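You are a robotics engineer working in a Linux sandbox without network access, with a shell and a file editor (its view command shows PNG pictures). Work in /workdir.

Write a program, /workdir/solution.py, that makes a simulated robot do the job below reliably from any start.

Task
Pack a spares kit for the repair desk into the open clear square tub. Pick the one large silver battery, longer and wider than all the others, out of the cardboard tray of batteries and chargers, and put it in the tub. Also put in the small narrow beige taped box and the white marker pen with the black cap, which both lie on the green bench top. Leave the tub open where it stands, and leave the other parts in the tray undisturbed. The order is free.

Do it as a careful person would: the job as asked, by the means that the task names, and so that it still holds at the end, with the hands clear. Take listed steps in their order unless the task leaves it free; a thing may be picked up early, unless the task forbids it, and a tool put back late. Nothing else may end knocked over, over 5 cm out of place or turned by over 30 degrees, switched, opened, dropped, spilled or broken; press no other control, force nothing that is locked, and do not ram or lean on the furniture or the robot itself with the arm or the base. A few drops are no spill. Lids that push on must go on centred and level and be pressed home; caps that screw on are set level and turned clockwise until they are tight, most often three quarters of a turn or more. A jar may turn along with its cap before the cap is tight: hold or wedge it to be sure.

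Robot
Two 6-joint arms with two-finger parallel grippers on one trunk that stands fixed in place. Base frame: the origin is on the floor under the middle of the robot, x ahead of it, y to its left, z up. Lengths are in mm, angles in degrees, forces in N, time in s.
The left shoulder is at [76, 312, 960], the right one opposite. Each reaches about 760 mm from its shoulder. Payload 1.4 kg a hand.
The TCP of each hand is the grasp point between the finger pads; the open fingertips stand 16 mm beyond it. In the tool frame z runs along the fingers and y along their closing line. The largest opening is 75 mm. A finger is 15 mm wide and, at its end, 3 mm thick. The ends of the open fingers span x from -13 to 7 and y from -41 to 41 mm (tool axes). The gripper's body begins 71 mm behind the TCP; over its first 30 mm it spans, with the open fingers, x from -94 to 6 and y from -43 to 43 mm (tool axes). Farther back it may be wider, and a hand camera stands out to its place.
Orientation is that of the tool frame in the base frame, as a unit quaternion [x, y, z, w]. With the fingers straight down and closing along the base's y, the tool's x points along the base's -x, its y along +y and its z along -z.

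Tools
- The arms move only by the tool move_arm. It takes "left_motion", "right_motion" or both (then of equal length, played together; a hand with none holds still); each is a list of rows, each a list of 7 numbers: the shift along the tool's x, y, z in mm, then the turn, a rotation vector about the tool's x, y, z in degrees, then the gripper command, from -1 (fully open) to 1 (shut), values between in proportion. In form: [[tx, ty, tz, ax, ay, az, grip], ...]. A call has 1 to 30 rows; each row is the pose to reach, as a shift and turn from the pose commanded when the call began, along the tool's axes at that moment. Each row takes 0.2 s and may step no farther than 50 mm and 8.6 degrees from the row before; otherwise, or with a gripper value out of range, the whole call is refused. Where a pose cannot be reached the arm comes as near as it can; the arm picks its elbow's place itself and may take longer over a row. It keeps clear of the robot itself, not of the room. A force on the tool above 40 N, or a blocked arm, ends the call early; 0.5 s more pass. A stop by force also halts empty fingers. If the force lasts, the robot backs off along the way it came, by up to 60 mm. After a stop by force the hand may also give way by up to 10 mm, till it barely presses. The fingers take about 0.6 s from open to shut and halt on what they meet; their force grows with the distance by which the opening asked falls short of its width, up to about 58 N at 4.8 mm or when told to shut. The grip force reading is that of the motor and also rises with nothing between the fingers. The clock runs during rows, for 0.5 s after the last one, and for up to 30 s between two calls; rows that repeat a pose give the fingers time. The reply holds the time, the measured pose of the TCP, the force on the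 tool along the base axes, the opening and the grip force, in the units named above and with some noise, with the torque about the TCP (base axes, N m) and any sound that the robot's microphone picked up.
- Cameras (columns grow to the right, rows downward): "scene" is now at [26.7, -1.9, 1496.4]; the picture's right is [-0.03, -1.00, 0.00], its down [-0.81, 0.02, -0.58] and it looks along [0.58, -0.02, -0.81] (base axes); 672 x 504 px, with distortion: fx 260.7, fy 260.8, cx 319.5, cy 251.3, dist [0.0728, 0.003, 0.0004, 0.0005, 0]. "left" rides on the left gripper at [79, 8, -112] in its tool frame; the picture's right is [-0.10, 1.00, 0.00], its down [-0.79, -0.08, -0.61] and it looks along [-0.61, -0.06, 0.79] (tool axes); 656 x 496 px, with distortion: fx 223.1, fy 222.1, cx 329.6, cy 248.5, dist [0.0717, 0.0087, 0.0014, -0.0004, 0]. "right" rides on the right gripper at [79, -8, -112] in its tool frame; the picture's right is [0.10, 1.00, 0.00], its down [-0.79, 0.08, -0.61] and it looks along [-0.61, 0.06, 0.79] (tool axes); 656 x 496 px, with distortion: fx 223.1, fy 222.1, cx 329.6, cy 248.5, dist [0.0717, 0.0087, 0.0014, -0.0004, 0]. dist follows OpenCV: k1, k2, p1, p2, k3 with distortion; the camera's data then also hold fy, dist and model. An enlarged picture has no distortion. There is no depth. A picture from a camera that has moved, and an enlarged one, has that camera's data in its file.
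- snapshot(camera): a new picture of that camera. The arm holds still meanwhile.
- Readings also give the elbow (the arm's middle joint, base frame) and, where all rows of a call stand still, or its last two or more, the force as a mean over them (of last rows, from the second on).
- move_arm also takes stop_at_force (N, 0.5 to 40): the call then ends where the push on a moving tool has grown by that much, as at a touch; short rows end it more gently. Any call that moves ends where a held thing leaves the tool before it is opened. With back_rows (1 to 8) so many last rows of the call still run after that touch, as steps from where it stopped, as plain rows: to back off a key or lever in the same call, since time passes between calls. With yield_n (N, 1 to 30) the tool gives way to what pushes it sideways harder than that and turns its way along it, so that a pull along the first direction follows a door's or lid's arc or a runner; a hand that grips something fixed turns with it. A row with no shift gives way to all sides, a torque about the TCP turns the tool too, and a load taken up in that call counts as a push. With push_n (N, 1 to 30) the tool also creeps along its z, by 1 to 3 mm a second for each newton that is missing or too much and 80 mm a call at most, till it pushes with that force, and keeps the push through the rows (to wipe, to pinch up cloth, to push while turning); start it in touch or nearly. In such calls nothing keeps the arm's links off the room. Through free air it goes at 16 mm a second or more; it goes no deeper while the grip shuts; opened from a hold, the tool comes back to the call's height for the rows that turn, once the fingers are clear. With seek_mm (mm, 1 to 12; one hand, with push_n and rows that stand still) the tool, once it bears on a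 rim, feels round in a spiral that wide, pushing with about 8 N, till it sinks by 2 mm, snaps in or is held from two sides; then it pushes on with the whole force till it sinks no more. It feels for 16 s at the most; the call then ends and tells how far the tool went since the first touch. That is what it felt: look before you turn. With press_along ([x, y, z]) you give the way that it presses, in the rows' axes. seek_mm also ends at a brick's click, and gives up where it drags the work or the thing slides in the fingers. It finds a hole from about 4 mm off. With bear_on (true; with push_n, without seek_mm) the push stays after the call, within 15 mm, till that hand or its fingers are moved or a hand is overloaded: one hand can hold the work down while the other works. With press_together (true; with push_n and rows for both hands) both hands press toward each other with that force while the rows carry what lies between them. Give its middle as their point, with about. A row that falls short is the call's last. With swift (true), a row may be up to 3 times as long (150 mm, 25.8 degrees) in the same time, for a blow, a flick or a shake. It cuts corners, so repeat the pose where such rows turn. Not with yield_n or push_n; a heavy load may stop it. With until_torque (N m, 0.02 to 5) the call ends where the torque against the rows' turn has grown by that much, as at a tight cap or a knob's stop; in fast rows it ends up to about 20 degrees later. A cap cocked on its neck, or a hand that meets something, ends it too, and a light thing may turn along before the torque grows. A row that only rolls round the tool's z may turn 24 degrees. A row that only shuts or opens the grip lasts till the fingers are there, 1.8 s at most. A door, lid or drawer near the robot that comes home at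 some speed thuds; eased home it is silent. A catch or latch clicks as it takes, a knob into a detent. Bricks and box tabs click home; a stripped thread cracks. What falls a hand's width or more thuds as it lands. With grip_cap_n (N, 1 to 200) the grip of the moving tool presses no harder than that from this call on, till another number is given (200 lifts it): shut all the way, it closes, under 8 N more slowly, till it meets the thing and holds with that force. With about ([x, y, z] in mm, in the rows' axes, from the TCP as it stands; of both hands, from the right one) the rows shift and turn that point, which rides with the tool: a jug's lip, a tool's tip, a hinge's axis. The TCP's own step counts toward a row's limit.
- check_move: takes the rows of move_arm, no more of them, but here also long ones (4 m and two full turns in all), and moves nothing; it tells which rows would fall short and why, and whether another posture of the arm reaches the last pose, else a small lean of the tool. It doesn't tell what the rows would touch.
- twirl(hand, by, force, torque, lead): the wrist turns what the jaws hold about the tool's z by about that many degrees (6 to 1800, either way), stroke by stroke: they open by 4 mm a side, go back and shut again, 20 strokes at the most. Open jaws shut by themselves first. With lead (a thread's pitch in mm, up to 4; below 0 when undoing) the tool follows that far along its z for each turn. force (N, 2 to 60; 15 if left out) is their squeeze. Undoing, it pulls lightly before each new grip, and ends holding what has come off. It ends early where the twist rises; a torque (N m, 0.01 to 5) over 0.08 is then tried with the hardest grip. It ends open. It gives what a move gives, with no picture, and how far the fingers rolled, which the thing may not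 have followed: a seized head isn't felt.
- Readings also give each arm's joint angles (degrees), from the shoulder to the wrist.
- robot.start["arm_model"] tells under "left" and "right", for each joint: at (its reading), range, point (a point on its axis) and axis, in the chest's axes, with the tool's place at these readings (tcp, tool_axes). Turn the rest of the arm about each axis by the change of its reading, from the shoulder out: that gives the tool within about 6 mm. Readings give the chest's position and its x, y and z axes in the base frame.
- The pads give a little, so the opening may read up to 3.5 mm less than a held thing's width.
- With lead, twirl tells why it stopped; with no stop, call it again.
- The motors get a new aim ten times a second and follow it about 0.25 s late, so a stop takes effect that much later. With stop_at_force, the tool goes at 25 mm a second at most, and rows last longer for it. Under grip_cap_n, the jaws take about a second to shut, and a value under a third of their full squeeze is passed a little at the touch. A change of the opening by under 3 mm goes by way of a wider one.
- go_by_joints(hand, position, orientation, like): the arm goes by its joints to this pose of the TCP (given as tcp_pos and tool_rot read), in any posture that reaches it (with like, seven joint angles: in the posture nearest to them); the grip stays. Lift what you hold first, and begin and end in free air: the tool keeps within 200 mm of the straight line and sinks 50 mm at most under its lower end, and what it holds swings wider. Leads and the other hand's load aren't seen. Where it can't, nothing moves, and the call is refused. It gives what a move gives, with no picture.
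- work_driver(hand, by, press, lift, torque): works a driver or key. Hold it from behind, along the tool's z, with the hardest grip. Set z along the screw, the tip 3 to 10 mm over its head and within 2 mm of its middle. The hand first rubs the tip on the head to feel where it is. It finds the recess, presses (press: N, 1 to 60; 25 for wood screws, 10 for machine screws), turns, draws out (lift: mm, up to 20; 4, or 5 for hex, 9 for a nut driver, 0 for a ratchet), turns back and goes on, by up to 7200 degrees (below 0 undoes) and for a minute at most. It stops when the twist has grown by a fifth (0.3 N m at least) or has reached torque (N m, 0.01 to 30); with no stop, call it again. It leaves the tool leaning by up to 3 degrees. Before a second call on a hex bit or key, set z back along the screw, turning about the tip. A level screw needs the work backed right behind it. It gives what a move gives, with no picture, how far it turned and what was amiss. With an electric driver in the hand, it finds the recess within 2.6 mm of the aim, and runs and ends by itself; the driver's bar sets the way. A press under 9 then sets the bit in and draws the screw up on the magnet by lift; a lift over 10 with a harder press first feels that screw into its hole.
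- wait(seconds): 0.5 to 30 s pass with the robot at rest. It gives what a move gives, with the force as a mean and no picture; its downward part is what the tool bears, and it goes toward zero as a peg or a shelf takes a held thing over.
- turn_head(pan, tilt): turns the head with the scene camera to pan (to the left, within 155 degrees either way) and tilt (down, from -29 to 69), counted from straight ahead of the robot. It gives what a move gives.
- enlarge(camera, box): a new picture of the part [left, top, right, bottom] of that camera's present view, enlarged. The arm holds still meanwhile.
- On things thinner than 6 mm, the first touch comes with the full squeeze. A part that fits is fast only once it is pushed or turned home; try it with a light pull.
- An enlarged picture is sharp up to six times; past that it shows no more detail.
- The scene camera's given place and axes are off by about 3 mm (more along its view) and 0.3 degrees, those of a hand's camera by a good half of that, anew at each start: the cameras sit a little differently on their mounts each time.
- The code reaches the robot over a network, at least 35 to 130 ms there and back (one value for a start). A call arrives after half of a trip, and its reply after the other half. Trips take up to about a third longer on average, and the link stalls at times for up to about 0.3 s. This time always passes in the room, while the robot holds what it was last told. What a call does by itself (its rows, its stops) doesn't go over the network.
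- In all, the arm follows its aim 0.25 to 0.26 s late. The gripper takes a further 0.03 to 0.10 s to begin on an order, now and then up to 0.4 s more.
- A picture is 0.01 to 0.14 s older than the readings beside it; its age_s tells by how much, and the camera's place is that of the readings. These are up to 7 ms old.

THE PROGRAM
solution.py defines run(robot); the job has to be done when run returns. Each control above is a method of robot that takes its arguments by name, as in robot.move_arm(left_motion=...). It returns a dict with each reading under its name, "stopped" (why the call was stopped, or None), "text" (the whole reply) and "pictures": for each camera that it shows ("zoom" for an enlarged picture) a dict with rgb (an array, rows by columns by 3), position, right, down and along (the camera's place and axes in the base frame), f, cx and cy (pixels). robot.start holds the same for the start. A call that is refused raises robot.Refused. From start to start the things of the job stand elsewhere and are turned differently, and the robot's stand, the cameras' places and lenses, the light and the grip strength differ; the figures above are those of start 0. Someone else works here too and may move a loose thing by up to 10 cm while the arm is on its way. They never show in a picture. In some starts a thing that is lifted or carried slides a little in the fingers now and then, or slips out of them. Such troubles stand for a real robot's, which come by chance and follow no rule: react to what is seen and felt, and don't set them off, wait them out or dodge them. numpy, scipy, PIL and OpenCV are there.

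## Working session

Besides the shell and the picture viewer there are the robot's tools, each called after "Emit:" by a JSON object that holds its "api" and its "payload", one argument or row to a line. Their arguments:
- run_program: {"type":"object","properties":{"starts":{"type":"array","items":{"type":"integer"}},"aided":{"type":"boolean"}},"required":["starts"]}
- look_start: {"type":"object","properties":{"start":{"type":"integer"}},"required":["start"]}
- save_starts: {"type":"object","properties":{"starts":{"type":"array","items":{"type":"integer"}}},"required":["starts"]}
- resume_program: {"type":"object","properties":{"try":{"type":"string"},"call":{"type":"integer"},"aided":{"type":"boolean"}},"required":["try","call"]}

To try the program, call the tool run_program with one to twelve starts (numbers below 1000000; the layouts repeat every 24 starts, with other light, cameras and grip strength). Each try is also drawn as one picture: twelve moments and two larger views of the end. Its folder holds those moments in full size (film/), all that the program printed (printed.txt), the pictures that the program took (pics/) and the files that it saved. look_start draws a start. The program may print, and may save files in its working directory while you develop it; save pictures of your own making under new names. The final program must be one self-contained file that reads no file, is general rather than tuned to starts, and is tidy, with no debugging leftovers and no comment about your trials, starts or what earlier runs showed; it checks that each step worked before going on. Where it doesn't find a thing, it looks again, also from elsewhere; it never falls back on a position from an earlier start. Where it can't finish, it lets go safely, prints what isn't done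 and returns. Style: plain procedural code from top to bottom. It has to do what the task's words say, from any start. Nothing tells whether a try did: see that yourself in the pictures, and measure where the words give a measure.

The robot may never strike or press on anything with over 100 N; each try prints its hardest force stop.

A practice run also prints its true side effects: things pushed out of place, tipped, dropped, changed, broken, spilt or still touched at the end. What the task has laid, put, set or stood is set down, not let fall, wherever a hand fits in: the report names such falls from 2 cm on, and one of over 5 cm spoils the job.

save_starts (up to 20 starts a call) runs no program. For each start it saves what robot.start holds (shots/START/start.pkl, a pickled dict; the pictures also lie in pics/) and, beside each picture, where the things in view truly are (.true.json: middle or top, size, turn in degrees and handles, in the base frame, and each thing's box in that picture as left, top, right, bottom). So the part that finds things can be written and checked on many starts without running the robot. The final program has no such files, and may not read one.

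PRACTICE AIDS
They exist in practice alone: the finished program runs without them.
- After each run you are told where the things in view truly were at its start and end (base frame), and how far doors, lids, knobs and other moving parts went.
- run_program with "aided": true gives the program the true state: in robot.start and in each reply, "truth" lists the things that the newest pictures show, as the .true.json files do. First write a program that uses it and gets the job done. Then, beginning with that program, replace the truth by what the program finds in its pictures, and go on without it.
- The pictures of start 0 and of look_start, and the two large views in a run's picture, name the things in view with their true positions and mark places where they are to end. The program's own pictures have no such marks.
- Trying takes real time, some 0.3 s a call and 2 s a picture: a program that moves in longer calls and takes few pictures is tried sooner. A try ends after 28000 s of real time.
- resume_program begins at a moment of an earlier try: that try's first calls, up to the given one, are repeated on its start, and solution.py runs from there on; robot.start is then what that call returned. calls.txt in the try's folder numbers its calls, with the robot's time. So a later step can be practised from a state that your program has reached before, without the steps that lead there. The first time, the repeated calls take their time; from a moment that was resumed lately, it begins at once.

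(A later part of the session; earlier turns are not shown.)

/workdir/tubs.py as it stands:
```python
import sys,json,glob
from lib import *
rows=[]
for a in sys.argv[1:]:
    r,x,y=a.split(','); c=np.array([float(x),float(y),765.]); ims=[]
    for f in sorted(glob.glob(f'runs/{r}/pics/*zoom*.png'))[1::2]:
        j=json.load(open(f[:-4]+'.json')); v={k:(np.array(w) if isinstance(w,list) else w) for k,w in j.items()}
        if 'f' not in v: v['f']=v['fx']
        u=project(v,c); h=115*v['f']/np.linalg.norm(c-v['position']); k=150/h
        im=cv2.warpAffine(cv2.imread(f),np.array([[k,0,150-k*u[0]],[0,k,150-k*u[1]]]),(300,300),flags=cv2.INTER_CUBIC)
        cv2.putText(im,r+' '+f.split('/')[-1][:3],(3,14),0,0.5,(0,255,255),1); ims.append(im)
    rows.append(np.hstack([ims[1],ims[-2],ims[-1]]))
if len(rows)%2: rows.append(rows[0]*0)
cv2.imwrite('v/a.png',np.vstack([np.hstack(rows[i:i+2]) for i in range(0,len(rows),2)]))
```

View /workdir/v/a.png

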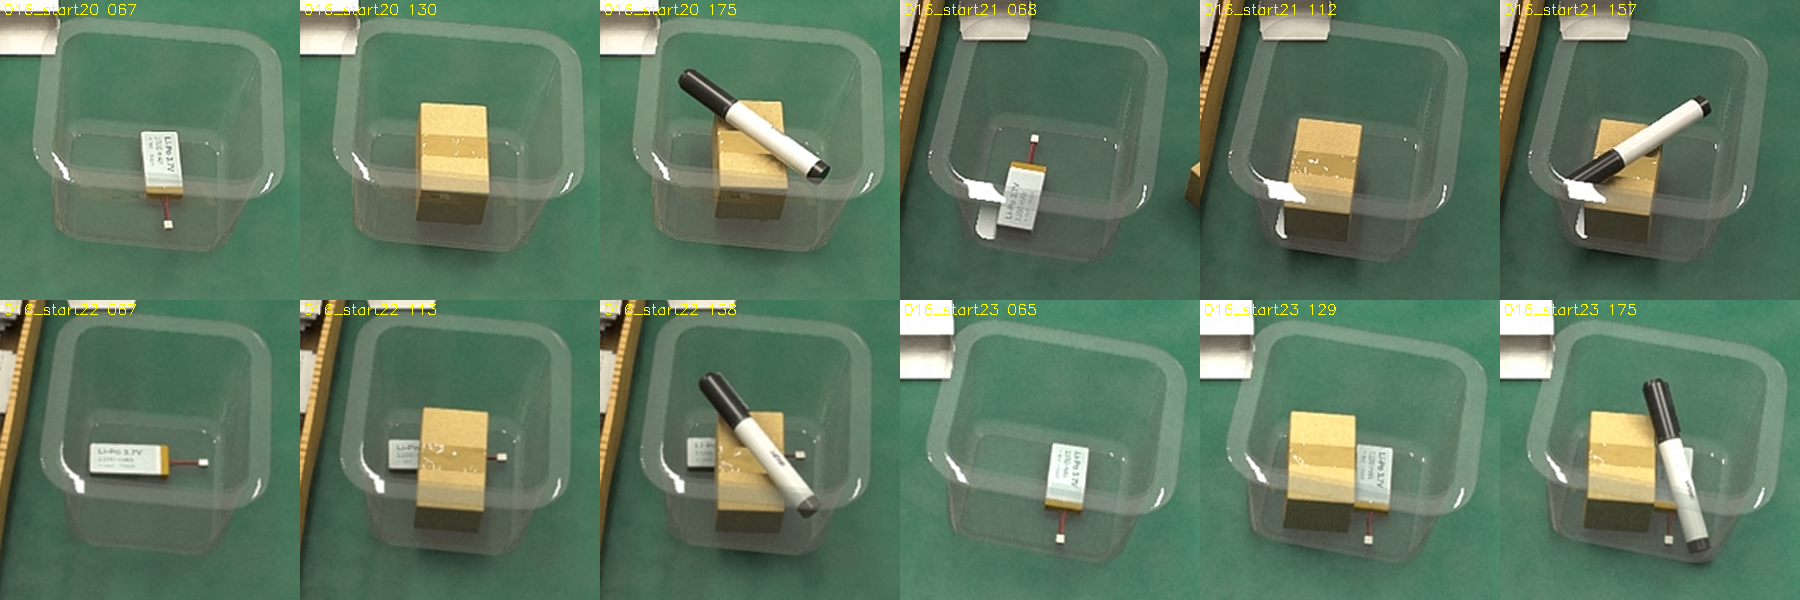

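View /workdir/runs/016_start21/film.png

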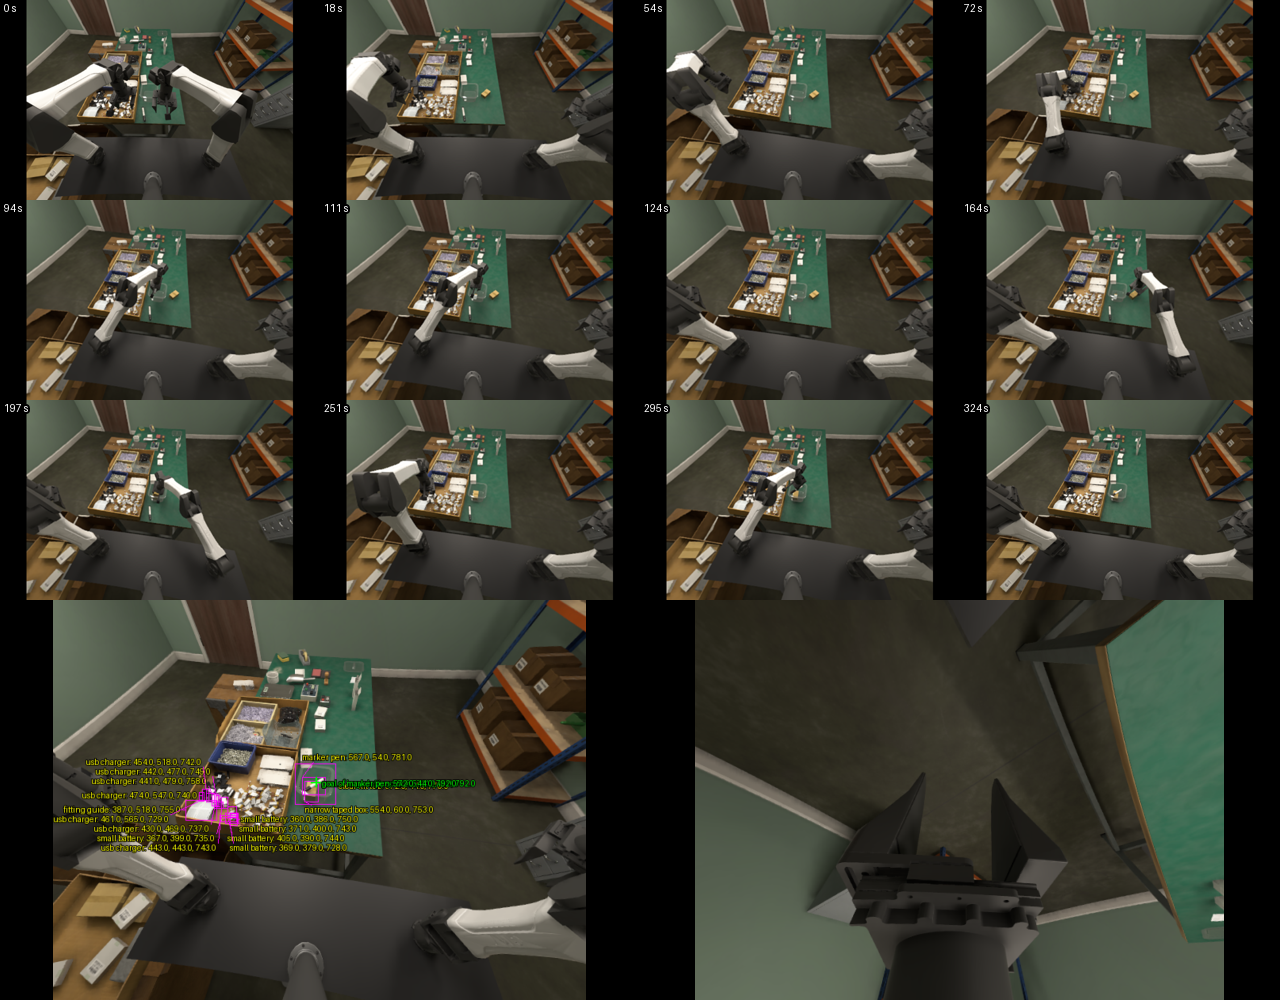

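Emit:
{"api": "run_program", "payload": {
  "starts": [104,113,122,171,199,220,245,265]
}}

```text
start 104: the program ran to its end; ended at 328 s after 130 calls; force stops 0; side effects: none; picture: runs/017_start104/film.png
truly, at the start (base frame, mm): large battery middle [620.0, 356.0, 731.0], turned -92.0 degrees; clear kit tub middle [654.0, -54.0, 770.0], turned 96.0 degrees; narrow taped box middle [484.0, -268.0, 740.0], turned 140.0 degrees; marker pen middle [465.0, -29.0, 729.0], turned -141.0 degrees; kit leaflet middle [407.0, 478.0, 753.0], its own corners [[436.0, 520.0, 752.0], [383.0, 524.0, 752.0], [377.0, 436.0, 752.0], [431.0, 433.0, 753.0]], 100% lying open; folded leaflet middle [407.0, 469.0, 752.0], turned -178.0 degrees; folded leaflet middle [408.0, 467.0, 749.0], turned 179.0 degrees; folded leaflet middle [408.0, 472.0, 740.0], turned 177.0 degrees; fitting guide middle [437.0, 468.0, 756.0], its own corners [[491.0, 519.0, 734.0], [377.0, 517.0, 759.0], [379.0, 417.0, 764.0], [494.0, 419.0, 739.0]], 100% lying open; folded leaflet middle [408.0, 473.0, 734.0], turned -180.0 degrees; folded leaflet middle [408.0, 470.0, 732.0], turned 179.0 degrees; folded leaflet middle [408.0, 469.0, 728.0], turned 178.0 degrees; small battery middle [410.0, 336.0, 750.0], turned 140.0 degrees; small battery middle [421.0, 351.0, 743.0], turned 77.0 degrees; small battery middle [455.0, 340.0, 744.0], turned 0.0 degrees; small battery middle [417.0, 349.0, 735.0], turned 108.0 degrees
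truly, at the end (base frame, mm): large battery middle [696.0, -67.0, 728.0], turned -88.0 degrees; clear kit tub middle [654.0, -54.0, 770.0], turned 96.0 degrees; narrow taped box middle [659.0, -60.0, 750.0], turned -176.0 degrees; marker pen middle [652.0, -50.0, 777.0], turned -126.0 degrees; fitting guide middle [437.0, 468.0, 755.0], its own corners [[491.0, 519.0, 735.0], [377.0, 516.0, 757.0], [379.0, 417.0, 764.0], [494.0, 419.0, 739.0]], 100% lying open; usb charger middle [490.0, 429.0, 758.0], turned -150.0 degrees; small battery middle [410.0, 336.0, 750.0], turned 140.0 degrees; small battery middle [421.0, 351.0, 743.0], turned 77.0 degrees; usb charger middle [480.0, 419.0, 737.0], turned -63.0 degrees; usb charger middle [492.0, 427.0, 749.0], turned -155.0 degrees; usb charger middle [504.0, 468.0, 742.0], turned -178.0 degrees; small battery middle [417.0, 349.0, 735.0], turned 108.0 degrees; small battery middle [455.0, 340.0, 744.0], turned 1.0 degrees; usb charger middle [511.0, 515.0, 729.0], turned -164.0 degrees; small battery middle [418.0, 329.0, 728.0], turned -162.0 degrees; usb charger middle [524.0, 498.0, 740.0], turned -170.0 degrees
truly, parts that move: ring-marked carton seam-side flap turns from 0 (shut) to 120 (open) degrees: 92 at the start, 92 to 92 on the way, 92 at the end; ring-marked carton tongue turns from 18 (shut) to 108 (open) degrees: 100 at the start, 100 to 100 on the way, 100 at the end; ring-marked carton lid turns from 0 (shut) to 150 (open) degrees: 88 at the start, 88 to 88 on the way, 88 at the end; dot-marked carton bottom tongue turns from 18 (shut) to 108 (open) degrees: 108 at the start, 108 to 108 on the way, 108 at the end; dot-marked carton bottom plain-side flap turns from 0 (shut) to 120 (open) degrees: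 89.9 at the start, 89.9 to 89.9 on the way, 89.9 at the end; dot-marked carton bottom lid turns from 0 (shut) to 150 (open) degrees: 90 at the start, 90 to 90 on the way, 90 at the end; dot-marked carton bottom seam-side flap turns from 0 (shut) to 120 (open) degrees: 90 at the start, 90 to 90 on the way, 90 at the end; ring-marked carton plain-side flap turns from 0 (shut) to 120 (open) degrees: 92 at the start, 92 to 92 on the way, 92 at the end
The battery is in the tub.
The box is in the tub.
The pen is in the tub.

start 113: the program ran to its end; ended at 464 s after 182 calls; force stops 0; side effects: none; picture: runs/017_start113/film.png
truly, at the start (base frame, mm): large battery middle [620.0, 356.0, 731.0], turned -92.0 degrees; clear kit tub middle [686.0, -16.0, 770.0], turned -102.0 degrees; narrow taped box middle [522.0, -159.0, 740.0], turned 72.0 degrees; marker pen middle [460.0, 44.0, 729.0], turned 157.0 degrees; kit leaflet middle [407.0, 478.0, 753.0], its own corners [[436.0, 520.0, 752.0], [383.0, 524.0, 752.0], [377.0, 436.0, 752.0], [431.0, 433.0, 753.0]], 100% lying open; folded leaflet middle [407.0, 469.0, 752.0], turned -178.0 degrees; folded leaflet middle [408.0, 467.0, 749.0], turned 179.0 degrees; folded leaflet middle [408.0, 472.0, 740.0], turned 177.0 degrees; fitting guide middle [437.0, 468.0, 756.0], its own corners [[491.0, 519.0, 734.0], [377.0, 517.0, 759.0], [379.0, 417.0, 764.0], [494.0, 419.0, 739.0]], 100% lying open; folded leaflet middle [408.0, 470.0, 732.0], turned 179.0 degrees; folded leaflet middle [408.0, 469.0, 728.0], turned 178.0 degrees; small battery middle [410.0, 336.0, 750.0], turned 140.0 degrees; small battery middle [421.0, 351.0, 743.0], turned 77.0 degrees; small battery middle [455.0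, 340.0, 744.0], turned 0.0 degrees; usb charger middle [490.0, 429.0, 758.0], turned -150.0 degrees; small battery middle [417.0, 349.0, 735.0], turned 108.0 degrees
truly, at the end (base frame, mm): clear kit tub middle [685.0, -16.0, 770.0], turned -101.0 degrees; narrow taped box middle [688.0, -1.0, 753.0], turned -4.0 degrees; marker pen middle [681.0, -47.0, 766.0], turned 165.0 degrees; fitting guide middle [437.0, 468.0, 754.0], its own corners [[492.0, 519.0, 735.0], [377.0, 516.0, 755.0], [380.0, 416.0, 763.0], [494.0, 419.0, 739.0]], 100% lying open; usb charger middle [490.0, 429.0, 758.0], turned -149.0 degrees; small battery middle [409.0, 336.0, 750.0], turned 141.0 degrees; small battery middle [421.0, 350.0, 743.0], turned 77.0 degrees; usb charger middle [480.0, 419.0, 737.0], turned -63.0 degrees; usb charger middle [492.0, 427.0, 749.0], turned -155.0 degrees; usb charger middle [504.0, 468.0, 742.0], turned -176.0 degrees; small battery middle [417.0, 349.0, 735.0], turned 108.0 degrees; small battery middle [455.0, 340.0, 744.0], turned 1.0 degrees; usb charger middle [511.0, 515.0, 729.0], turned -164.0 degrees; usb charger middle [524.0, 498.0, 740.0], turned -168.0 degrees; usb charger middle [492.0, 393.0, 743.0], turned -151.0 degrees; usb charger middle [519.0, 429.0, 739.0], turned -126.0 degrees
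truly, parts that move: ring-marked carton tongue turns from 18 (shut) to 108 (open) degrees: 100 at the start, 100 to 100 on the way, 100 at the end; ring-marked carton seam-side flap turns from 0 (shut) to 120 (open) degrees: 92 at the start, 92 to 92 on the way, 92 at the end; dot-marked carton bottom plain-side flap turns from 0 (shut) to 120 (open) degrees: 89.9 at the start, 89.9 to 89.9 on the way, 89.9 at the end; dot-marked carton bottom tongue turns from 18 (shut) to 108 (open) degrees: 108 at the start, 108 to 108 on the way, 108 at the end; ring-marked carton lid turns from 0 (shut) to 150 (open) degrees: 88 at the start, 88 to 88 on the way, 88 at the end; dot-marked carton bottom lid turns from 0 (shut) to 150 (open) degrees: 90 at the start, 90 to 90 on the way, 90 at the end; dot-marked carton bottom seam-side flap turns from 0 (shut) to 120 (open) degrees: 90 at the start, 90 to 90 on the way, 90 at the end; dot-marked carton side turns from 0 (shut) to 84 (open) degrees: 84 at the start, 84 to 84 on the way, 84 at the end
Fetching the battery: stopped in row 15 (left hand): the held thing left the tool; the commanded pose is now the measured one.
Fetching the battery: stopped in row 13 (left hand): the held thing left the tool; the commanded pose is now the measured one.
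The battery is in the tub.
The box is in the tub.
The pen is in the tub.

start 122: the program ran to its end; ended at 331 s after 130 calls; force stops 0; side effects: none; picture: runs/017_start122/film.png
truly, at the start (base frame, mm): large battery middle [620.0, 356.0, 731.0], turned -92.0 degrees; clear kit tub middle [675.0, -8.0, 770.0], turned -16.0 degrees; narrow taped box middle [380.0, -182.0, 740.0], turned 116.0 degrees; marker pen middle [477.0, -35.0, 729.0], turned 160.0 degrees; kit leaflet middle [407.0, 478.0, 753.0], its own corners [[436.0, 520.0, 752.0], [383.0, 524.0, 752.0], [377.0, 436.0, 752.0], [431.0, 433.0, 753.0]], 100% lying open; folded leaflet middle [407.0, 469.0, 752.0], turned -178.0 degrees; folded leaflet middle [408.0, 467.0, 749.0], turned 179.0 degrees; folded leaflet middle [408.0, 472.0, 740.0], turned 177.0 degrees; fitting guide middle [437.0, 468.0, 756.0], its own corners [[491.0, 519.0, 734.0], [377.0, 517.0, 759.0], [379.0, 417.0, 764.0], [494.0, 419.0, 739.0]], 100% lying open; folded leaflet middle [408.0, 470.0, 732.0], turned 179.0 degrees; folded leaflet middle [408.0, 469.0, 728.0], turned 178.0 degrees; small battery middle [410.0, 336.0, 750.0], turned 140.0 degrees; small battery middle [421.0, 351.0, 743.0], turned 77.0 degrees; small battery middle [455.0, 340.0, 744.0], turned 0.0 degrees; small battery middle [417.0, 349.0, 735.0], turned 108.0 degrees; usb charger middle [490.0, 429.0, 758.0], turned -150.0 degrees
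truly, at the end (base frame, mm): large battery middle [694.0, -10.0, 728.0], turned -18.0 degrees; clear kit tub middle [675.0, -8.0, 770.0], turned -16.0 degrees; narrow taped box middle [689.0, -10.0, 753.0], turned 162.0 degrees; marker pen middle [680.0, -1.0, 782.0], turned -159.0 degrees; fitting guide middle [437.0, 468.0, 755.0], its own corners [[491.0, 519.0, 735.0], [377.0, 516.0, 757.0], [380.0, 417.0, 764.0], [494.0, 419.0, 739.0]], 100% lying open; usb charger middle [490.0, 429.0, 758.0], turned -150.0 degrees; small battery middle [410.0, 336.0, 750.0], turned 140.0 degrees; small battery middle [421.0, 351.0, 743.0], turned 77.0 degrees; usb charger middle [480.0, 419.0, 737.0], turned -63.0 degrees; usb charger middle [492.0, 427.0, 749.0], turned -155.0 degrees; small battery middle [455.0, 340.0, 744.0], turned 1.0 degrees; small battery middle [417.0, 349.0, 735.0], turned 108.0 degrees; usb charger middle [504.0, 468.0, 742.0], turned -178.0 degrees; usb charger middle [511.0, 515.0, 729.0], turned -164.0 degrees; usb charger middle [524.0, 498.0, 740.0], turned -170.0 degrees; usb charger middle [492.0, 393.0, 743.0], turned -150.0 degrees
truly, parts that move: ring-marked carton tongue turns from 18 (shut) to 108 (open) degrees: 100 at the start, 100 to 100 on the way, 100 at the end; ring-marked carton lid turns from 0 (shut) to 150 (open) degrees: 88 at the start, 88 to 88 on the way, 88 at the end; dot-marked carton bottom plain-side flap turns from 0 (shut) to 120 (open) degrees: 89.9 at the start, 89.9 to 89.9 on the way, 89.9 at the end; dot-marked carton bottom tongue turns from 18 (shut) to 108 (open) degrees: 108 at the start, 108 to 108 on the way, 108 at the end; dot-marked carton bottom lid turns from 0 (shut) to 150 (open) degrees: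 90 at the start, 90 to 90 on the way, 90 at the end; dot-marked carton bottom seam-side flap turns from 0 (shut) to 120 (open) degrees: 90 at the start, 90 to 90 on the way, 90 at the end; ring-marked carton seam-side flap turns from 0 (shut) to 120 (open) degrees: 92 at the start, 92 to 92 on the way, 92 at the end; ring-marked carton plain-side flap turns from 0 (shut) to 120 (open) degrees: 92 at the start, 92 to 92 on the way, 92 at the end
The battery is in the tub.
The box is in the tub.
The pen is in the tub.

start 171: the program ran to its end; ended at 325 s after 128 calls; force stops 0; side effects: none; picture: runs/017_start171/film.png
truly, at the start (base frame, mm): large battery middle [620.0, 355.0, 731.0], turned -92.0 degrees; clear kit tub middle [660.0, 4.0, 770.0], turned -3.0 degrees; narrow taped box middle [534.0, -161.0, 740.0], turned -8.0 degrees; marker pen middle [399.0, -22.0, 729.0], turned -178.0 degrees; kit leaflet middle [407.0, 478.0, 753.0], its own corners [[437.0, 520.0, 752.0], [383.0, 524.0, 752.0], [377.0, 436.0, 752.0], [431.0, 432.0, 753.0]], 100% lying open; folded leaflet middle [407.0, 469.0, 752.0], turned -178.0 degrees; folded leaflet middle [408.0, 467.0, 749.0], turned 179.0 degrees; folded leaflet middle [408.0, 472.0, 740.0], turned 177.0 degrees; fitting guide middle [437.0, 468.0, 756.0], its own corners [[491.0, 518.0, 734.0], [378.0, 517.0, 759.0], [380.0, 417.0, 764.0], [495.0, 419.0, 739.0]], 100% lying open; folded leaflet middle [409.0, 470.0, 732.0], turned 179.0 degrees; folded leaflet middle [408.0, 469.0, 728.0], turned 178.0 degrees; small battery middle [410.0, 336.0, 750.0], turned 140.0 degrees; small battery middle [421.0, 350.0, 743.0], turned 77.0 degrees; small battery middle [455.0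, 340.0, 744.0], turned 0.0 degrees; usb charger middle [491.0, 429.0, 758.0], turned -150.0 degrees; small battery middle [417.0, 349.0, 735.0], turned 108.0 degrees
truly, at the end (base frame, mm): large battery middle [649.0, -27.0, 728.0], turned -177.0 degrees; clear kit tub middle [660.0, 4.0, 770.0], turned -3.0 degrees; narrow taped box middle [673.0, 17.0, 744.0], turned 3.0 degrees; marker pen middle [659.0, -19.0, 751.0], turned 179.0 degrees; fitting guide middle [437.0, 468.0, 755.0], its own corners [[492.0, 518.0, 735.0], [377.0, 516.0, 757.0], [380.0, 416.0, 764.0], [495.0, 419.0, 739.0]], 100% lying open; usb charger middle [491.0, 429.0, 758.0], turned -150.0 degrees; small battery middle [410.0, 336.0, 750.0], turned 140.0 degrees; usb charger middle [480.0, 419.0, 737.0], turned -63.0 degrees; small battery middle [421.0, 350.0, 743.0], turned 77.0 degrees; usb charger middle [492.0, 427.0, 749.0], turned -155.0 degrees; usb charger middle [504.0, 468.0, 742.0], turned -177.0 degrees; small battery middle [417.0, 349.0, 735.0], turned 108.0 degrees; small battery middle [455.0, 340.0, 744.0], turned 0.0 degrees; usb charger middle [511.0, 515.0, 729.0], turned -164.0 degrees; usb charger middle [524.0, 497.0, 740.0], turned -170.0 degrees; usb charger middle [493.0, 393.0, 743.0], turned -150.0 degrees
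truly, parts that move: ring-marked carton tongue turns from 18 (shut) to 108 (open) degrees: 100 at the start, 100 to 100 on the way, 100 at the end; dot-marked carton bottom plain-side flap turns from 0 (shut) to 120 (open) degrees: 89.9 at the start, 89.9 to 89.9 on the way, 89.9 at the end; ring-marked carton lid turns from 0 (shut) to 150 (open) degrees: 88 at the start, 88 to 88 on the way, 88 at the end; dot-marked carton bottom tongue turns from 18 (shut) to 108 (open) degrees: 108 at the start, 108 to 108 on the way, 108 at the end; dot-marked carton bottom lid turns from 0 (shut) to 150 (open) degrees: 90 at the start, 90 to 90 on the way, 90 at the end; dot-marked carton bottom seam-side flap turns from 0 (shut) to 120 (open) degrees: 90 at the start, 90 to 90 on the way, 90 at the end; ring-marked carton plain-side flap turns from 0 (shut) to 120 (open) degrees: 92 at the start, 92 to 92 on the way, 92 at the end; ring-marked carton seam-side flap turns from 0 (shut) to 120 (open) degrees: 92 at the start, 92 to 92 on the way, 92 at the end
The battery is in the tub.
The box is in the tub.
The pen is in the tub.

start 199: the program ran to its end; ended at 327 s after 130 calls; force stops 0; side effects: none; picture: runs/017_start199/film.png
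truly, at the start (base frame, mm): large battery middle [620.0, 355.0, 731.0], turned -92.0 degrees; clear kit tub middle [655.0, -42.0, 770.0], turned -3.0 degrees; narrow taped box middle [422.0, -152.0, 740.0], turned 73.0 degrees; marker pen middle [471.0, 12.0, 729.0], turned 102.0 degrees; kit leaflet middle [407.0, 478.0, 753.0], its own corners [[437.0, 520.0, 752.0], [383.0, 524.0, 752.0], [377.0, 436.0, 752.0], [431.0, 432.0, 753.0]], 100% lying open; folded leaflet middle [407.0, 469.0, 752.0], turned -178.0 degrees; folded leaflet middle [408.0, 467.0, 749.0], turned 179.0 degrees; folded leaflet middle [408.0, 472.0, 740.0], turned 177.0 degrees; fitting guide middle [437.0, 468.0, 756.0], its own corners [[491.0, 518.0, 734.0], [378.0, 517.0, 759.0], [380.0, 417.0, 764.0], [495.0, 419.0, 739.0]], 100% lying open; folded leaflet middle [409.0, 470.0, 732.0], turned 179.0 degrees; folded leaflet middle [408.0, 469.0, 728.0], turned 178.0 degrees; small battery middle [410.0, 336.0, 750.0], turned 140.0 degrees; small battery middle [421.0, 350.0, 743.0], turned 77.0 degrees; small battery middle [455.0, 340.0, 744.0], turned 0.0 degrees; usb charger middle [491.0, 429.0, 758.0], turned -150.0 degrees; small battery middle [417.0, 349.0, 735.0], turned 108.0 degrees
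truly, at the end (base frame, mm): large battery middle [673.0, -45.0, 728.0], turned 2.0 degrees; clear kit tub middle [655.0, -42.0, 770.0], turned -3.0 degrees; narrow taped box middle [658.0, -44.0, 753.0], turned -4.0 degrees; marker pen middle [654.0, -44.0, 782.0], turned 37.0 degrees; fitting guide middle [437.0, 468.0, 755.0], its own corners [[492.0, 518.0, 735.0], [377.0, 516.0, 757.0], [380.0, 417.0, 764.0], [495.0, 419.0, 739.0]], 100% lying open; usb charger middle [491.0, 429.0, 758.0], turned -150.0 degrees; small battery middle [410.0, 336.0, 750.0], turned 140.0 degrees; small battery middle [421.0, 350.0, 743.0], turned 77.0 degrees; usb charger middle [480.0, 419.0, 737.0], turned -64.0 degrees; usb charger middle [492.0, 427.0, 749.0], turned -155.0 degrees; usb charger middle [504.0, 467.0, 742.0], turned -178.0 degrees; small battery middle [455.0, 340.0, 744.0], turned 0.0 degrees; small battery middle [417.0, 349.0, 735.0], turned 108.0 degrees; usb charger middle [511.0, 515.0, 729.0], turned -164.0 degrees; usb charger middle [524.0, 497.0, 740.0], turned -170.0 degrees; usb charger middle [492.0, 393.0, 743.0], turned -150.0 degrees
truly, parts that move: ring-marked carton tongue turns from 18 (shut) to 108 (open) degrees: 100 at the start, 100 to 100 on the way, 100 at the end; ring-marked carton lid turns from 0 (shut) to 150 (open) degrees: 88 at the start, 88 to 88 on the way, 88 at the end; dot-marked carton bottom plain-side flap turns from 0 (shut) to 120 (open) degrees: 89.9 at the start, 89.9 to 89.9 on the way, 89.9 at the end; dot-marked carton bottom tongue turns from 18 (shut) to 108 (open) degrees: 108 at the start, 108 to 108 on the way, 108 at the end; dot-marked carton bottom lid turns from 0 (shut) to 150 (open) degrees: 90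 at the start, 90 to 90 on the way, 90 at the end; dot-marked carton bottom seam-side flap turns from 0 (shut) to 120 (open) degrees: 90 at the start, 90 to 90 on the way, 90 at the end; ring-marked carton plain-side flap turns from 0 (shut) to 120 (open) degrees: 92 at the start, 92 to 92 on the way, 92 at the end; ring-marked carton seam-side flap turns from 0 (shut) to 120 (open) degrees: 92 at the start, 92 to 92 on the way, 92 at the end
The battery is in the tub.
The box is in the tub.
The pen is in the tub.

start 220: the program ran to its end; ended at 326 s after 129 calls; force stops 0; side effects: none; picture: runs/017_start220/film.png
truly, at the start (base frame, mm): large battery middle [570.0, 355.0, 731.0], turned -92.0 degrees; clear kit tub middle [560.0, -24.0, 770.0], turned 6.0 degrees; narrow taped box middle [468.0, -260.0, 740.0], turned -37.0 degrees; marker pen middle [346.0, 23.0, 729.0], turned 95.0 degrees; kit leaflet middle [357.0, 478.0, 753.0], its own corners [[387.0, 520.0, 752.0], [333.0, 524.0, 752.0], [327.0, 436.0, 752.0], [381.0, 432.0, 753.0]], 100% lying open; folded leaflet middle [357.0, 469.0, 752.0], turned -178.0 degrees; folded leaflet middle [358.0, 467.0, 749.0], turned 179.0 degrees; folded leaflet middle [357.0, 472.0, 743.0], turned -177.0 degrees; fitting guide middle [387.0, 468.0, 756.0], its own corners [[441.0, 518.0, 734.0], [328.0, 517.0, 759.0], [330.0, 417.0, 764.0], [445.0, 419.0, 739.0]], 100% lying open; folded leaflet middle [358.0, 472.0, 740.0], turned 177.0 degrees; folded leaflet middle [357.0, 471.0, 738.0], turned 176.0 degrees; folded leaflet middle [358.0, 473.0, 734.0], turned -180.0 degrees; folded leaflet middle [359.0, 470.0, 732.0], turned 179.0 degrees; folded leaflet middle [357.0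, 471.0, 729.0], turned -178.0 degrees; folded leaflet middle [358.0, 469.0, 728.0], turned 178.0 degrees; folded leaflet middle [357.0, 468.0, 726.0], turned 180.0 degrees
truly, at the end (base frame, mm): large battery middle [563.0, -24.0, 728.0], turned -82.0 degrees; clear kit tub middle [560.0, -24.0, 770.0], turned 6.0 degrees; narrow taped box middle [539.0, -22.0, 752.0], turned 8.0 degrees; marker pen middle [552.0, -30.0, 783.0], turned 46.0 degrees; fitting guide middle [387.0, 468.0, 755.0], its own corners [[442.0, 518.0, 735.0], [327.0, 516.0, 757.0], [330.0, 416.0, 764.0], [445.0, 419.0, 739.0]], 100% lying open; usb charger middle [441.0, 429.0, 758.0], turned -150.0 degrees; usb charger middle [442.0, 427.0, 749.0], turned -155.0 degrees; usb charger middle [430.0, 419.0, 737.0], turned -63.0 degrees; usb charger middle [454.0, 468.0, 742.0], turned -177.0 degrees; small battery middle [360.0, 336.0, 750.0], turned 140.0 degrees; small battery middle [371.0, 350.0, 743.0], turned 77.0 degrees; usb charger middle [461.0, 515.0, 729.0], turned -164.0 degrees; small battery middle [405.0, 340.0, 744.0], turned 0.0 degrees; usb charger middle [474.0, 497.0, 740.0], turned -170.0 degrees; small battery middle [367.0, 349.0, 735.0], turned 108.0 degrees; usb charger middle [443.0, 393.0, 743.0], turned -150.0 degrees
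truly, parts that move: dot-marked carton bottom plain-side flap turns from 0 (shut) to 120 (open) degrees: 89.9 at the start, 89.9 to 89.9 on the way, 89.9 at the end; ring-marked carton tongue turns from 18 (shut) to 108 (open) degrees: 100 at the start, 100 to 100 on the way, 100 at the end; ring-marked carton seam-side flap turns from 0 (shut) to 120 (open) degrees: 92 at the start, 92 to 92 on the way, 92 at the end; ring-marked carton lid turns from 0 (shut) to 150 (open) degrees: 88 at the start, 88 to 88 on the way, 88 at the end; dot-marked carton bottom tongue turns from 18 (shut) to 108 (open) degrees: 108 at the start, 108 to 108 on the way, 108 at the end; ring-marked carton plain-side flap turns from 0 (shut) to 120 (open) degrees: 92 at the start, 92 to 92 on the way, 92 at the end
The battery is in the tub.
The box is in the tub.
The pen is in the tub.

start 245: the program ran to its end; ended at 397 s after 156 calls; force stops 0; side effects: none; picture: runs/017_start245/film.png
truly, at the start (base frame, mm): large battery middle [620.0, 355.0, 731.0], turned -92.0 degrees; clear kit tub middle [579.0, -4.0, 770.0], turned -4.0 degrees; narrow taped box middle [562.0, -259.0, 740.0], turned -125.0 degrees; marker pen middle [418.0, -46.0, 729.0], turned 48.0 degrees; kit leaflet middle [407.0, 478.0, 753.0], its own corners [[437.0, 520.0, 752.0], [383.0, 524.0, 752.0], [377.0, 436.0, 752.0], [431.0, 432.0, 753.0]], 100% lying open; folded leaflet middle [407.0, 469.0, 752.0], turned -178.0 degrees; folded leaflet middle [408.0, 467.0, 749.0], turned 179.0 degrees; folded leaflet middle [407.0, 471.0, 743.0], turned -177.0 degrees; folded leaflet middle [408.0, 472.0, 740.0], turned 177.0 degrees; folded leaflet middle [407.0, 471.0,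 738.0], turned 176.0 degrees; fitting guide middle [437.0, 468.0, 756.0], its own corners [[491.0, 518.0, 734.0], [378.0, 517.0, 759.0], [380.0, 417.0, 764.0], [495.0, 419.0, 739.0]], 100% lying open; folded leaflet middle [408.0, 473.0, 734.0], turned -180.0 degrees; folded leaflet middle [409.0, 470.0, 732.0], turned 179.0 degrees; folded leaflet middle [407.0, 471.0, 729.0], turned -178.0 degrees; folded leaflet middle [408.0, 469.0, 728.0], turned 178.0 degrees; folded leaflet middle [407.0, 468.0, 726.0], turned 180.0 degrees
truly, at the end (base frame, mm): clear kit tub middle [579.0, -4.0, 770.0], turned -4.0 degrees; narrow taped box middle [567.0, 7.0, 753.0], turned 176.0 degrees; marker pen middle [578.0, -29.0, 748.0], turned -177.0 degrees; fitting guide middle [437.0, 468.0, 755.0], its own corners [[492.0, 518.0, 735.0], [377.0, 516.0, 756.0], [380.0, 416.0, 764.0], [495.0, 419.0, 739.0]], 100% lying open; usb charger middle [491.0, 429.0, 758.0], turned -150.0 degrees; small battery middle [410.0, 335.0, 750.0], turned 141.0 degrees; small battery middle [421.0, 350.0, 743.0], turned 77.0 degrees; usb charger middle [480.0, 419.0, 737.0], turned -63.0 degrees; usb charger middle [492.0, 427.0, 749.0], turned -155.0 degrees; small battery middle [417.0, 349.0, 735.0], turned 108.0 degrees; small battery middle [455.0, 340.0, 744.0], turned 1.0 degrees; usb charger middle [504.0, 468.0, 742.0], turned -177.0 degrees; small battery middle [419.0, 329.0, 728.0], turned -162.0 degrees; usb charger middle [511.0, 515.0, 729.0], turned -164.0 degrees; usb charger middle [524.0, 497.0, 740.0], turned -169.0 degrees; usb charger middle [493.0, 392.0, 743.0], turned -151.0 degrees
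truly, parts that move: ring-marked carton seam-side flap turns from 0 (shut) to 120 (open) degrees: 92 at the start, 92 to 92 on the way, 92 at the end; ring-marked carton tongue turns from 18 (shut) to 108 (open) degrees: 100 at the start, 100 to 100 on the way, 100 at the end; dot-marked carton bottom plain-side flap turns from 0 (shut) to 120 (open) degrees: 89.9 at the start, 89.9 to 89.9 on the way, 89.9 at the end; ring-marked carton lid turns from 0 (shut) to 150 (open) degrees: 88 at the start, 88 to 88 on the way, 88 at the end
Fetching the battery: stopped in row 17 (left hand): the held thing left the tool; the commanded pose is now the measured one.
The battery is in the tub.
The box is in the tub.
The pen is in the tub.

start 265: the program ran to its end; ended at 327 s after 130 calls; force stops 0; side effects: none; picture: runs/017_start265/film.png
truly, at the start (base frame, mm): large battery middle [570.0, 405.0, 731.0], turned -92.0 degrees; clear kit tub middle [639.0, 40.0, 770.0], turned -176.0 degrees; narrow taped box middle [516.0, -103.0, 740.0], turned -171.0 degrees; marker pen middle [434.0, -3.0, 729.0], turned -32.0 degrees; kit leaflet middle [357.0, 528.0, 753.0], its own corners [[387.0, 570.0, 752.0], [333.0, 574.0, 752.0], [327.0, 486.0, 752.0], [381.0, 482.0, 753.0]], 100% lying open; folded leaflet middle [357.0, 519.0, 752.0], turned -178.0 degrees; folded leaflet middle [358.0, 517.0, 749.0], turned 179.0 degrees; folded leaflet middle [358.0, 522.0, 743.0], turned -177.0 degrees; fitting guide middle [387.0, 518.0, 756.0], its own corners [[441.0, 568.0, 734.0], [328.0, 567.0, 759.0], [330.0, 467.0, 764.0], [445.0, 469.0, 739.0]], 100% lying open; folded leaflet middle [359.0, 522.0, 740.0], turned 177.0 degrees; folded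 leaflet middle [357.0, 521.0, 738.0], turned 176.0 degrees; folded leaflet middle [358.0, 523.0, 734.0], turned -180.0 degrees; folded leaflet middle [359.0, 520.0, 732.0], turned 179.0 degrees; folded leaflet middle [357.0, 521.0, 729.0], turned -178.0 degrees; folded leaflet middle [358.0, 519.0, 728.0], turned 178.0 degrees; folded leaflet middle [357.0, 518.0, 726.0], turned 180.0 degrees
truly, at the end (base frame, mm): large battery middle [683.0, 42.0, 728.0], turned -82.0 degrees; clear kit tub middle [639.0, 40.0, 770.0], turned -176.0 degrees; narrow taped box middle [640.0, 40.0, 749.0], turned -174.0 degrees; marker pen middle [638.0, 44.0, 779.0], turned -32.0 degrees; fitting guide middle [387.0, 518.0, 755.0], its own corners [[442.0, 568.0, 735.0], [327.0, 566.0, 757.0], [330.0, 466.0, 764.0], [445.0, 469.0, 739.0]], 100% lying open; usb charger middle [441.0, 479.0, 758.0], turned -150.0 degrees; small battery middle [360.0, 386.0, 750.0], turned 140.0 degrees; small battery middle [371.0, 400.0, 743.0], turned 77.0 degrees; small battery middle [405.0, 390.0, 744.0], turned 1.0 degrees; usb charger middle [430.0, 469.0, 737.0], turned -63.0 degrees; usb charger middle [442.0, 477.0, 749.0], turned -155.0 degrees; small battery middle [367.0, 399.0, 735.0], turned 108.0 degrees; usb charger middle [454.0, 518.0, 742.0], turned -177.0 degrees; small battery middle [369.0, 379.0, 728.0], turned -162.0 degrees; usb charger middle [443.0, 443.0, 743.0], turned -150.0 degrees; usb charger middle [474.0, 547.0, 740.0], turned -170.0 degrees
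truly, parts that move: dot-marked carton bottom plain-side flap turns from 0 (shut) to 120 (open) degrees: 89.9 at the start, 89.9 to 89.9 on the way, 89.9 at the end; ring-marked carton tongue turns from 18 (shut) to 108 (open) degrees: 100 at the start, 100 to 100 on the way, 100 at the end; ring-marked carton seam-side flap turns from 0 (shut) to 120 (open) degrees: 92 at the start, 92 to 92 on the way, 92 at the end; ring-marked carton lid turns from 0 (shut) to 150 (open) degrees: 88 at the start, 88 to 88 on the way, 88 at the end; dot-marked carton bottom tongue turns from 18 (shut) to 108 (open) degrees: 108 at the start, 108 to 108 on the way, 108 at the end; dot-marked carton bottom lid turns from 0 (shut) to 150 (open) degrees: 90 at the start, 90 to 90 on the way, 90 at the end; dot-marked carton bottom seam-side flap turns from 0 (shut) to 120 (open) degrees: 90 at the start, 90 to 90 on the way, 90 at the end; dot-marked carton side turns from 0 (shut) to 84 (open) degrees: 84 at the start, 84 to 84 on the way, 84 at the end
The battery is in the tub.
The box is in the tub.
The pen is in the tub.
```

```bash
cd /workdir && cp solution.py solution_017.py && sed -i 's/rows.append(np.hstack(\[ims\[1\],ims\[-2\],ims\[-1\]\]))/rows.append(np.hstack(ims[-3:]))/' tubs.py && python3 tubs.py 017_start104,654,-54 017_start113,686,-16 017_start122,675,-8 017_start171,660,4 017_start199,655,-42 017_start220,560,-24 017_start245,579,-4 017_start265,639,40; cp v/a.png v/b.png; python3 - <<'EOF'
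import glob,cv2,numpy as np
rows=[]
for r,ks in (('017_start113',(3,7,11)),('017_start245',(3,7)),('017_start104',(3,)),('017_start122',(3,)),('017_start171',(3,))):
    fs=sorted(glob.glob(f'/workdir/runs/{r}/pics/*left.png'))[1:]
    for k in ks:
        im=cv2.resize(cv2.imread(fs[k])[150:330,240:420],(400,400),interpolation=cv2.INTER_CUBIC); cv2.putText(im,r+' '+fs[k].split('/')[-1],(3,14),0,0.5,(0,255,255),1); rows.append(im)
cv2.imwrite('/workdir/v/a.png',np.vstack([np.hstack(rows[:4]),np.hstack(rows[4:])]))
EOF
```

```text
(no output)
```

View /workdir/v/b.png

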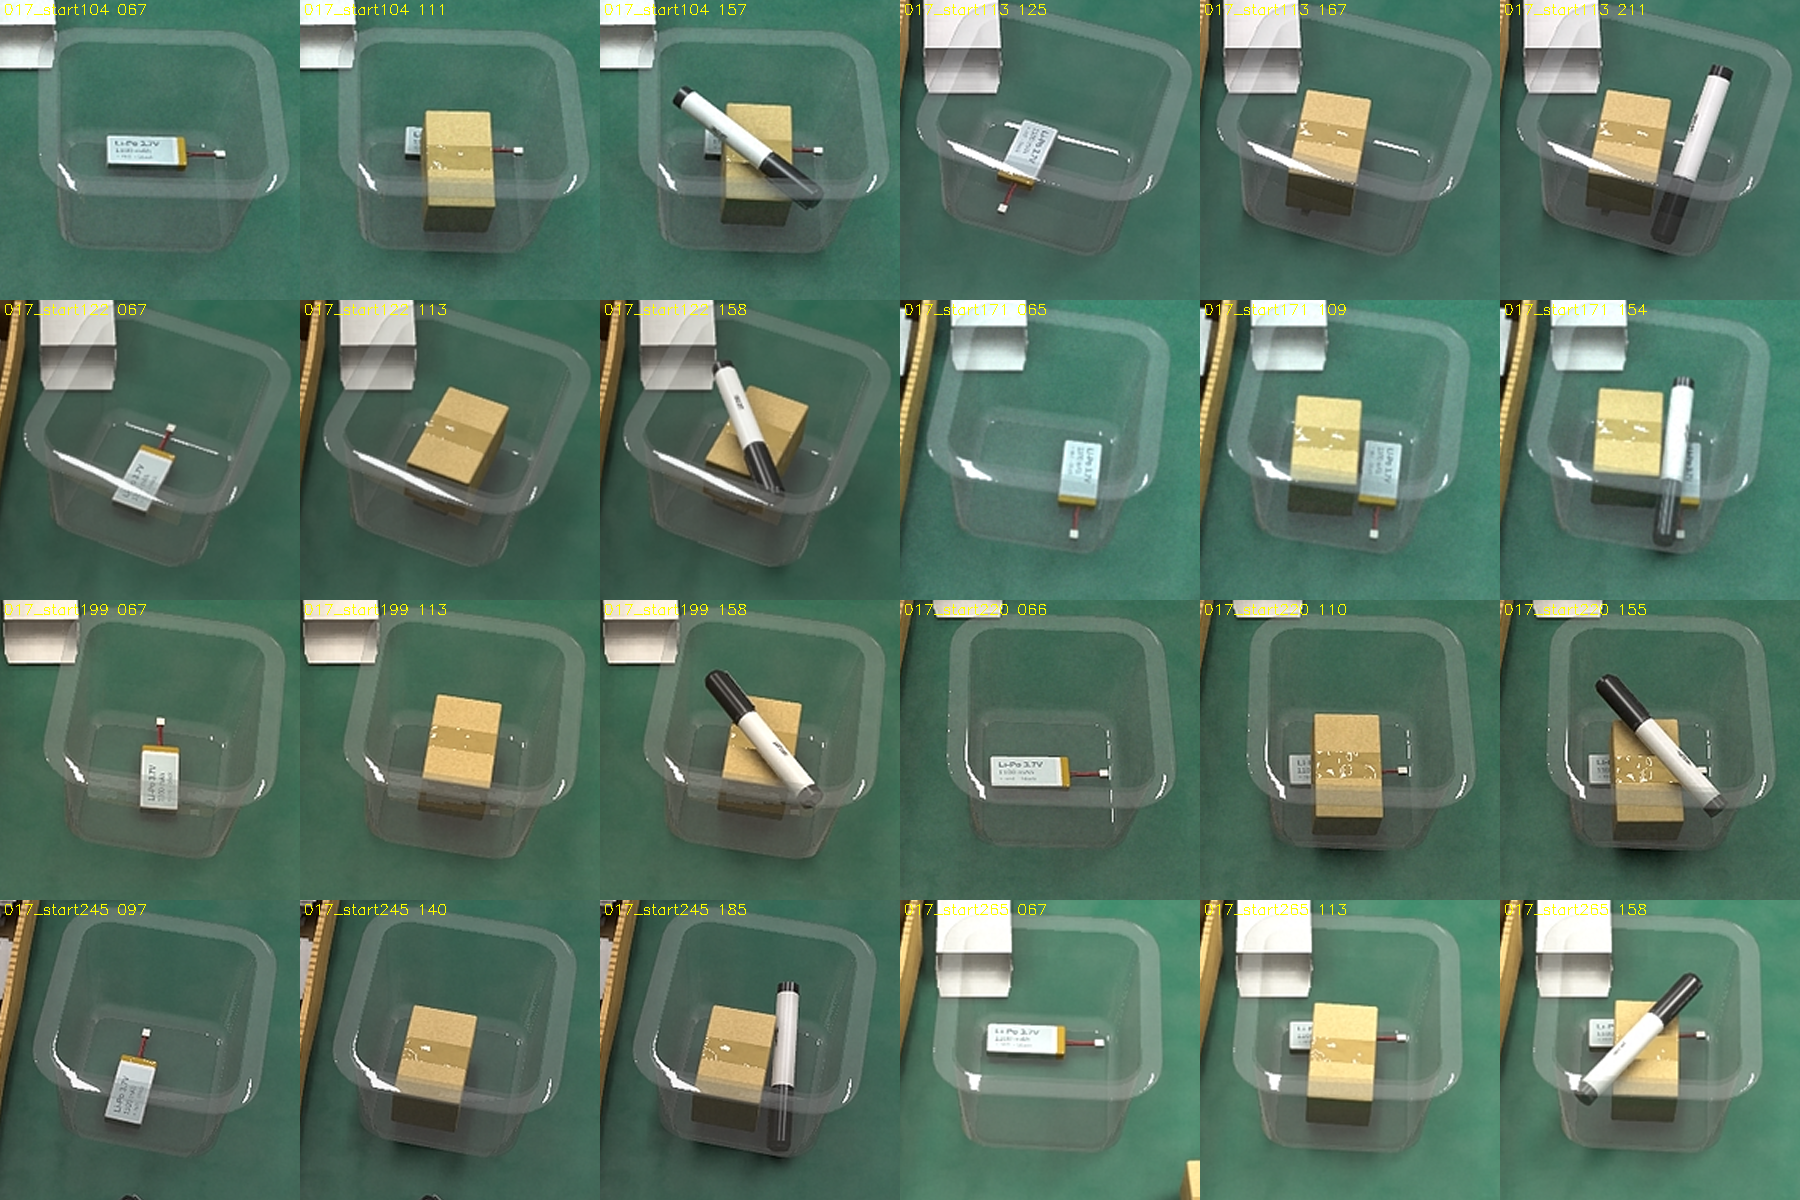

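View /workdir/v/a.png

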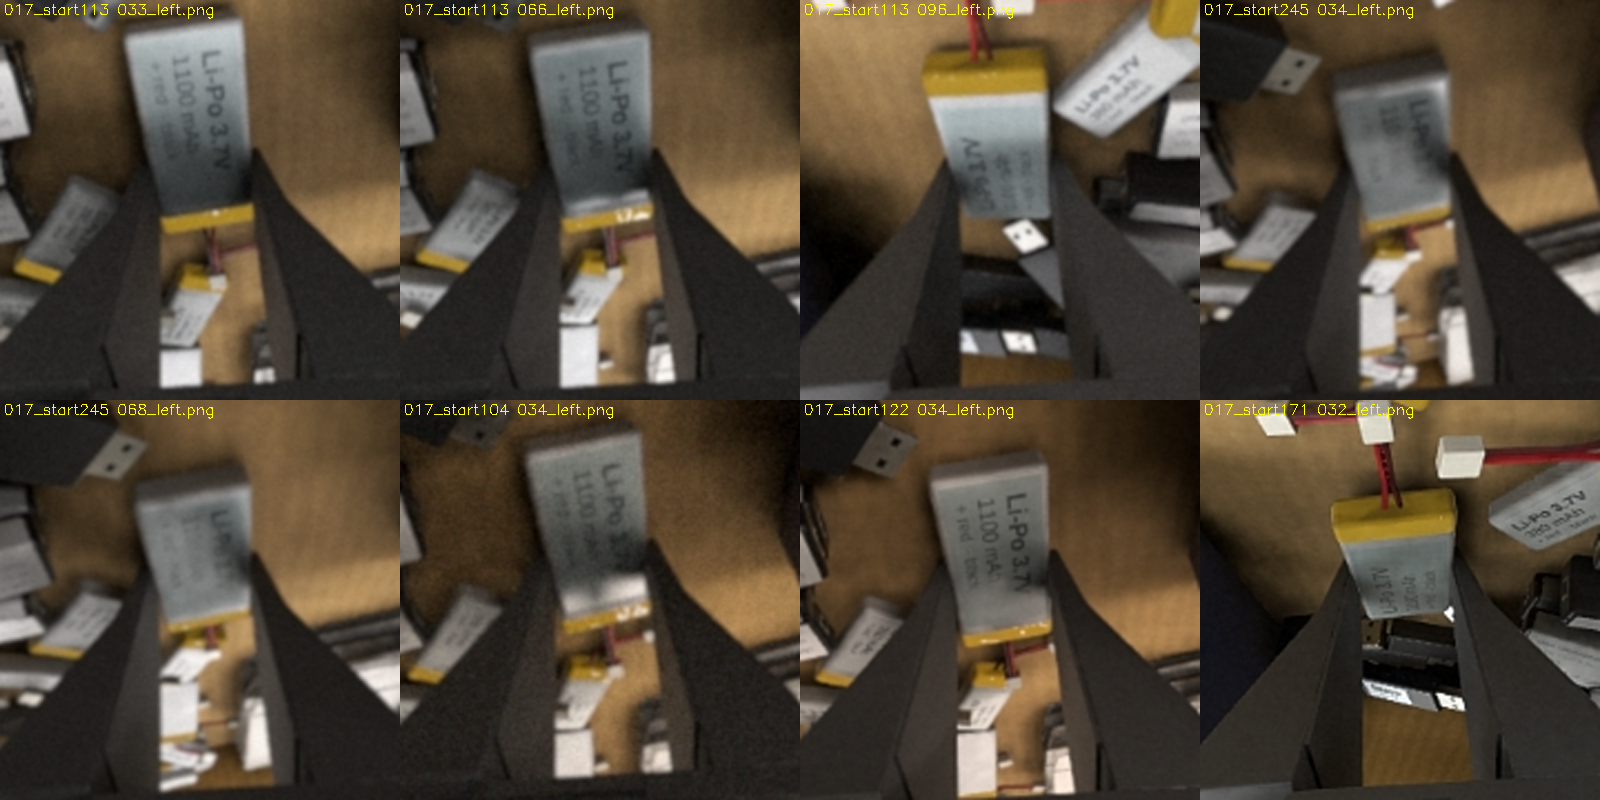

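```bash
cd /workdir && cmp solution.py solution_017.py && cmp solution.py lib.py && echo "solution.py is the tried, debug-free build" && grep -n "^import\|^from" solution.py && cat runs/01[67]_*/printed.txt | cut -c1-90 | sort | uniq -c
```

```text
solution.py is the tried, debug-free build
7:import cv2
8:import numpy as np
9:from scipy import ndimage
10:from scipy.optimize import least_squares
11:from scipy.spatial.transform import Rotation
      1 Fetching the battery: stopped in row 13 (left hand): the held thing left the tool; the com
      1 Fetching the battery: stopped in row 15 (left hand): the held thing left the tool; the com
      1 Fetching the battery: stopped in row 17 (left hand): the held thing left the tool; the com
      2 Fetching the box: the box has moved.
     12 The battery is in the tub.
     12 The box is in the tub.
     12 The pen is in the tub.
```

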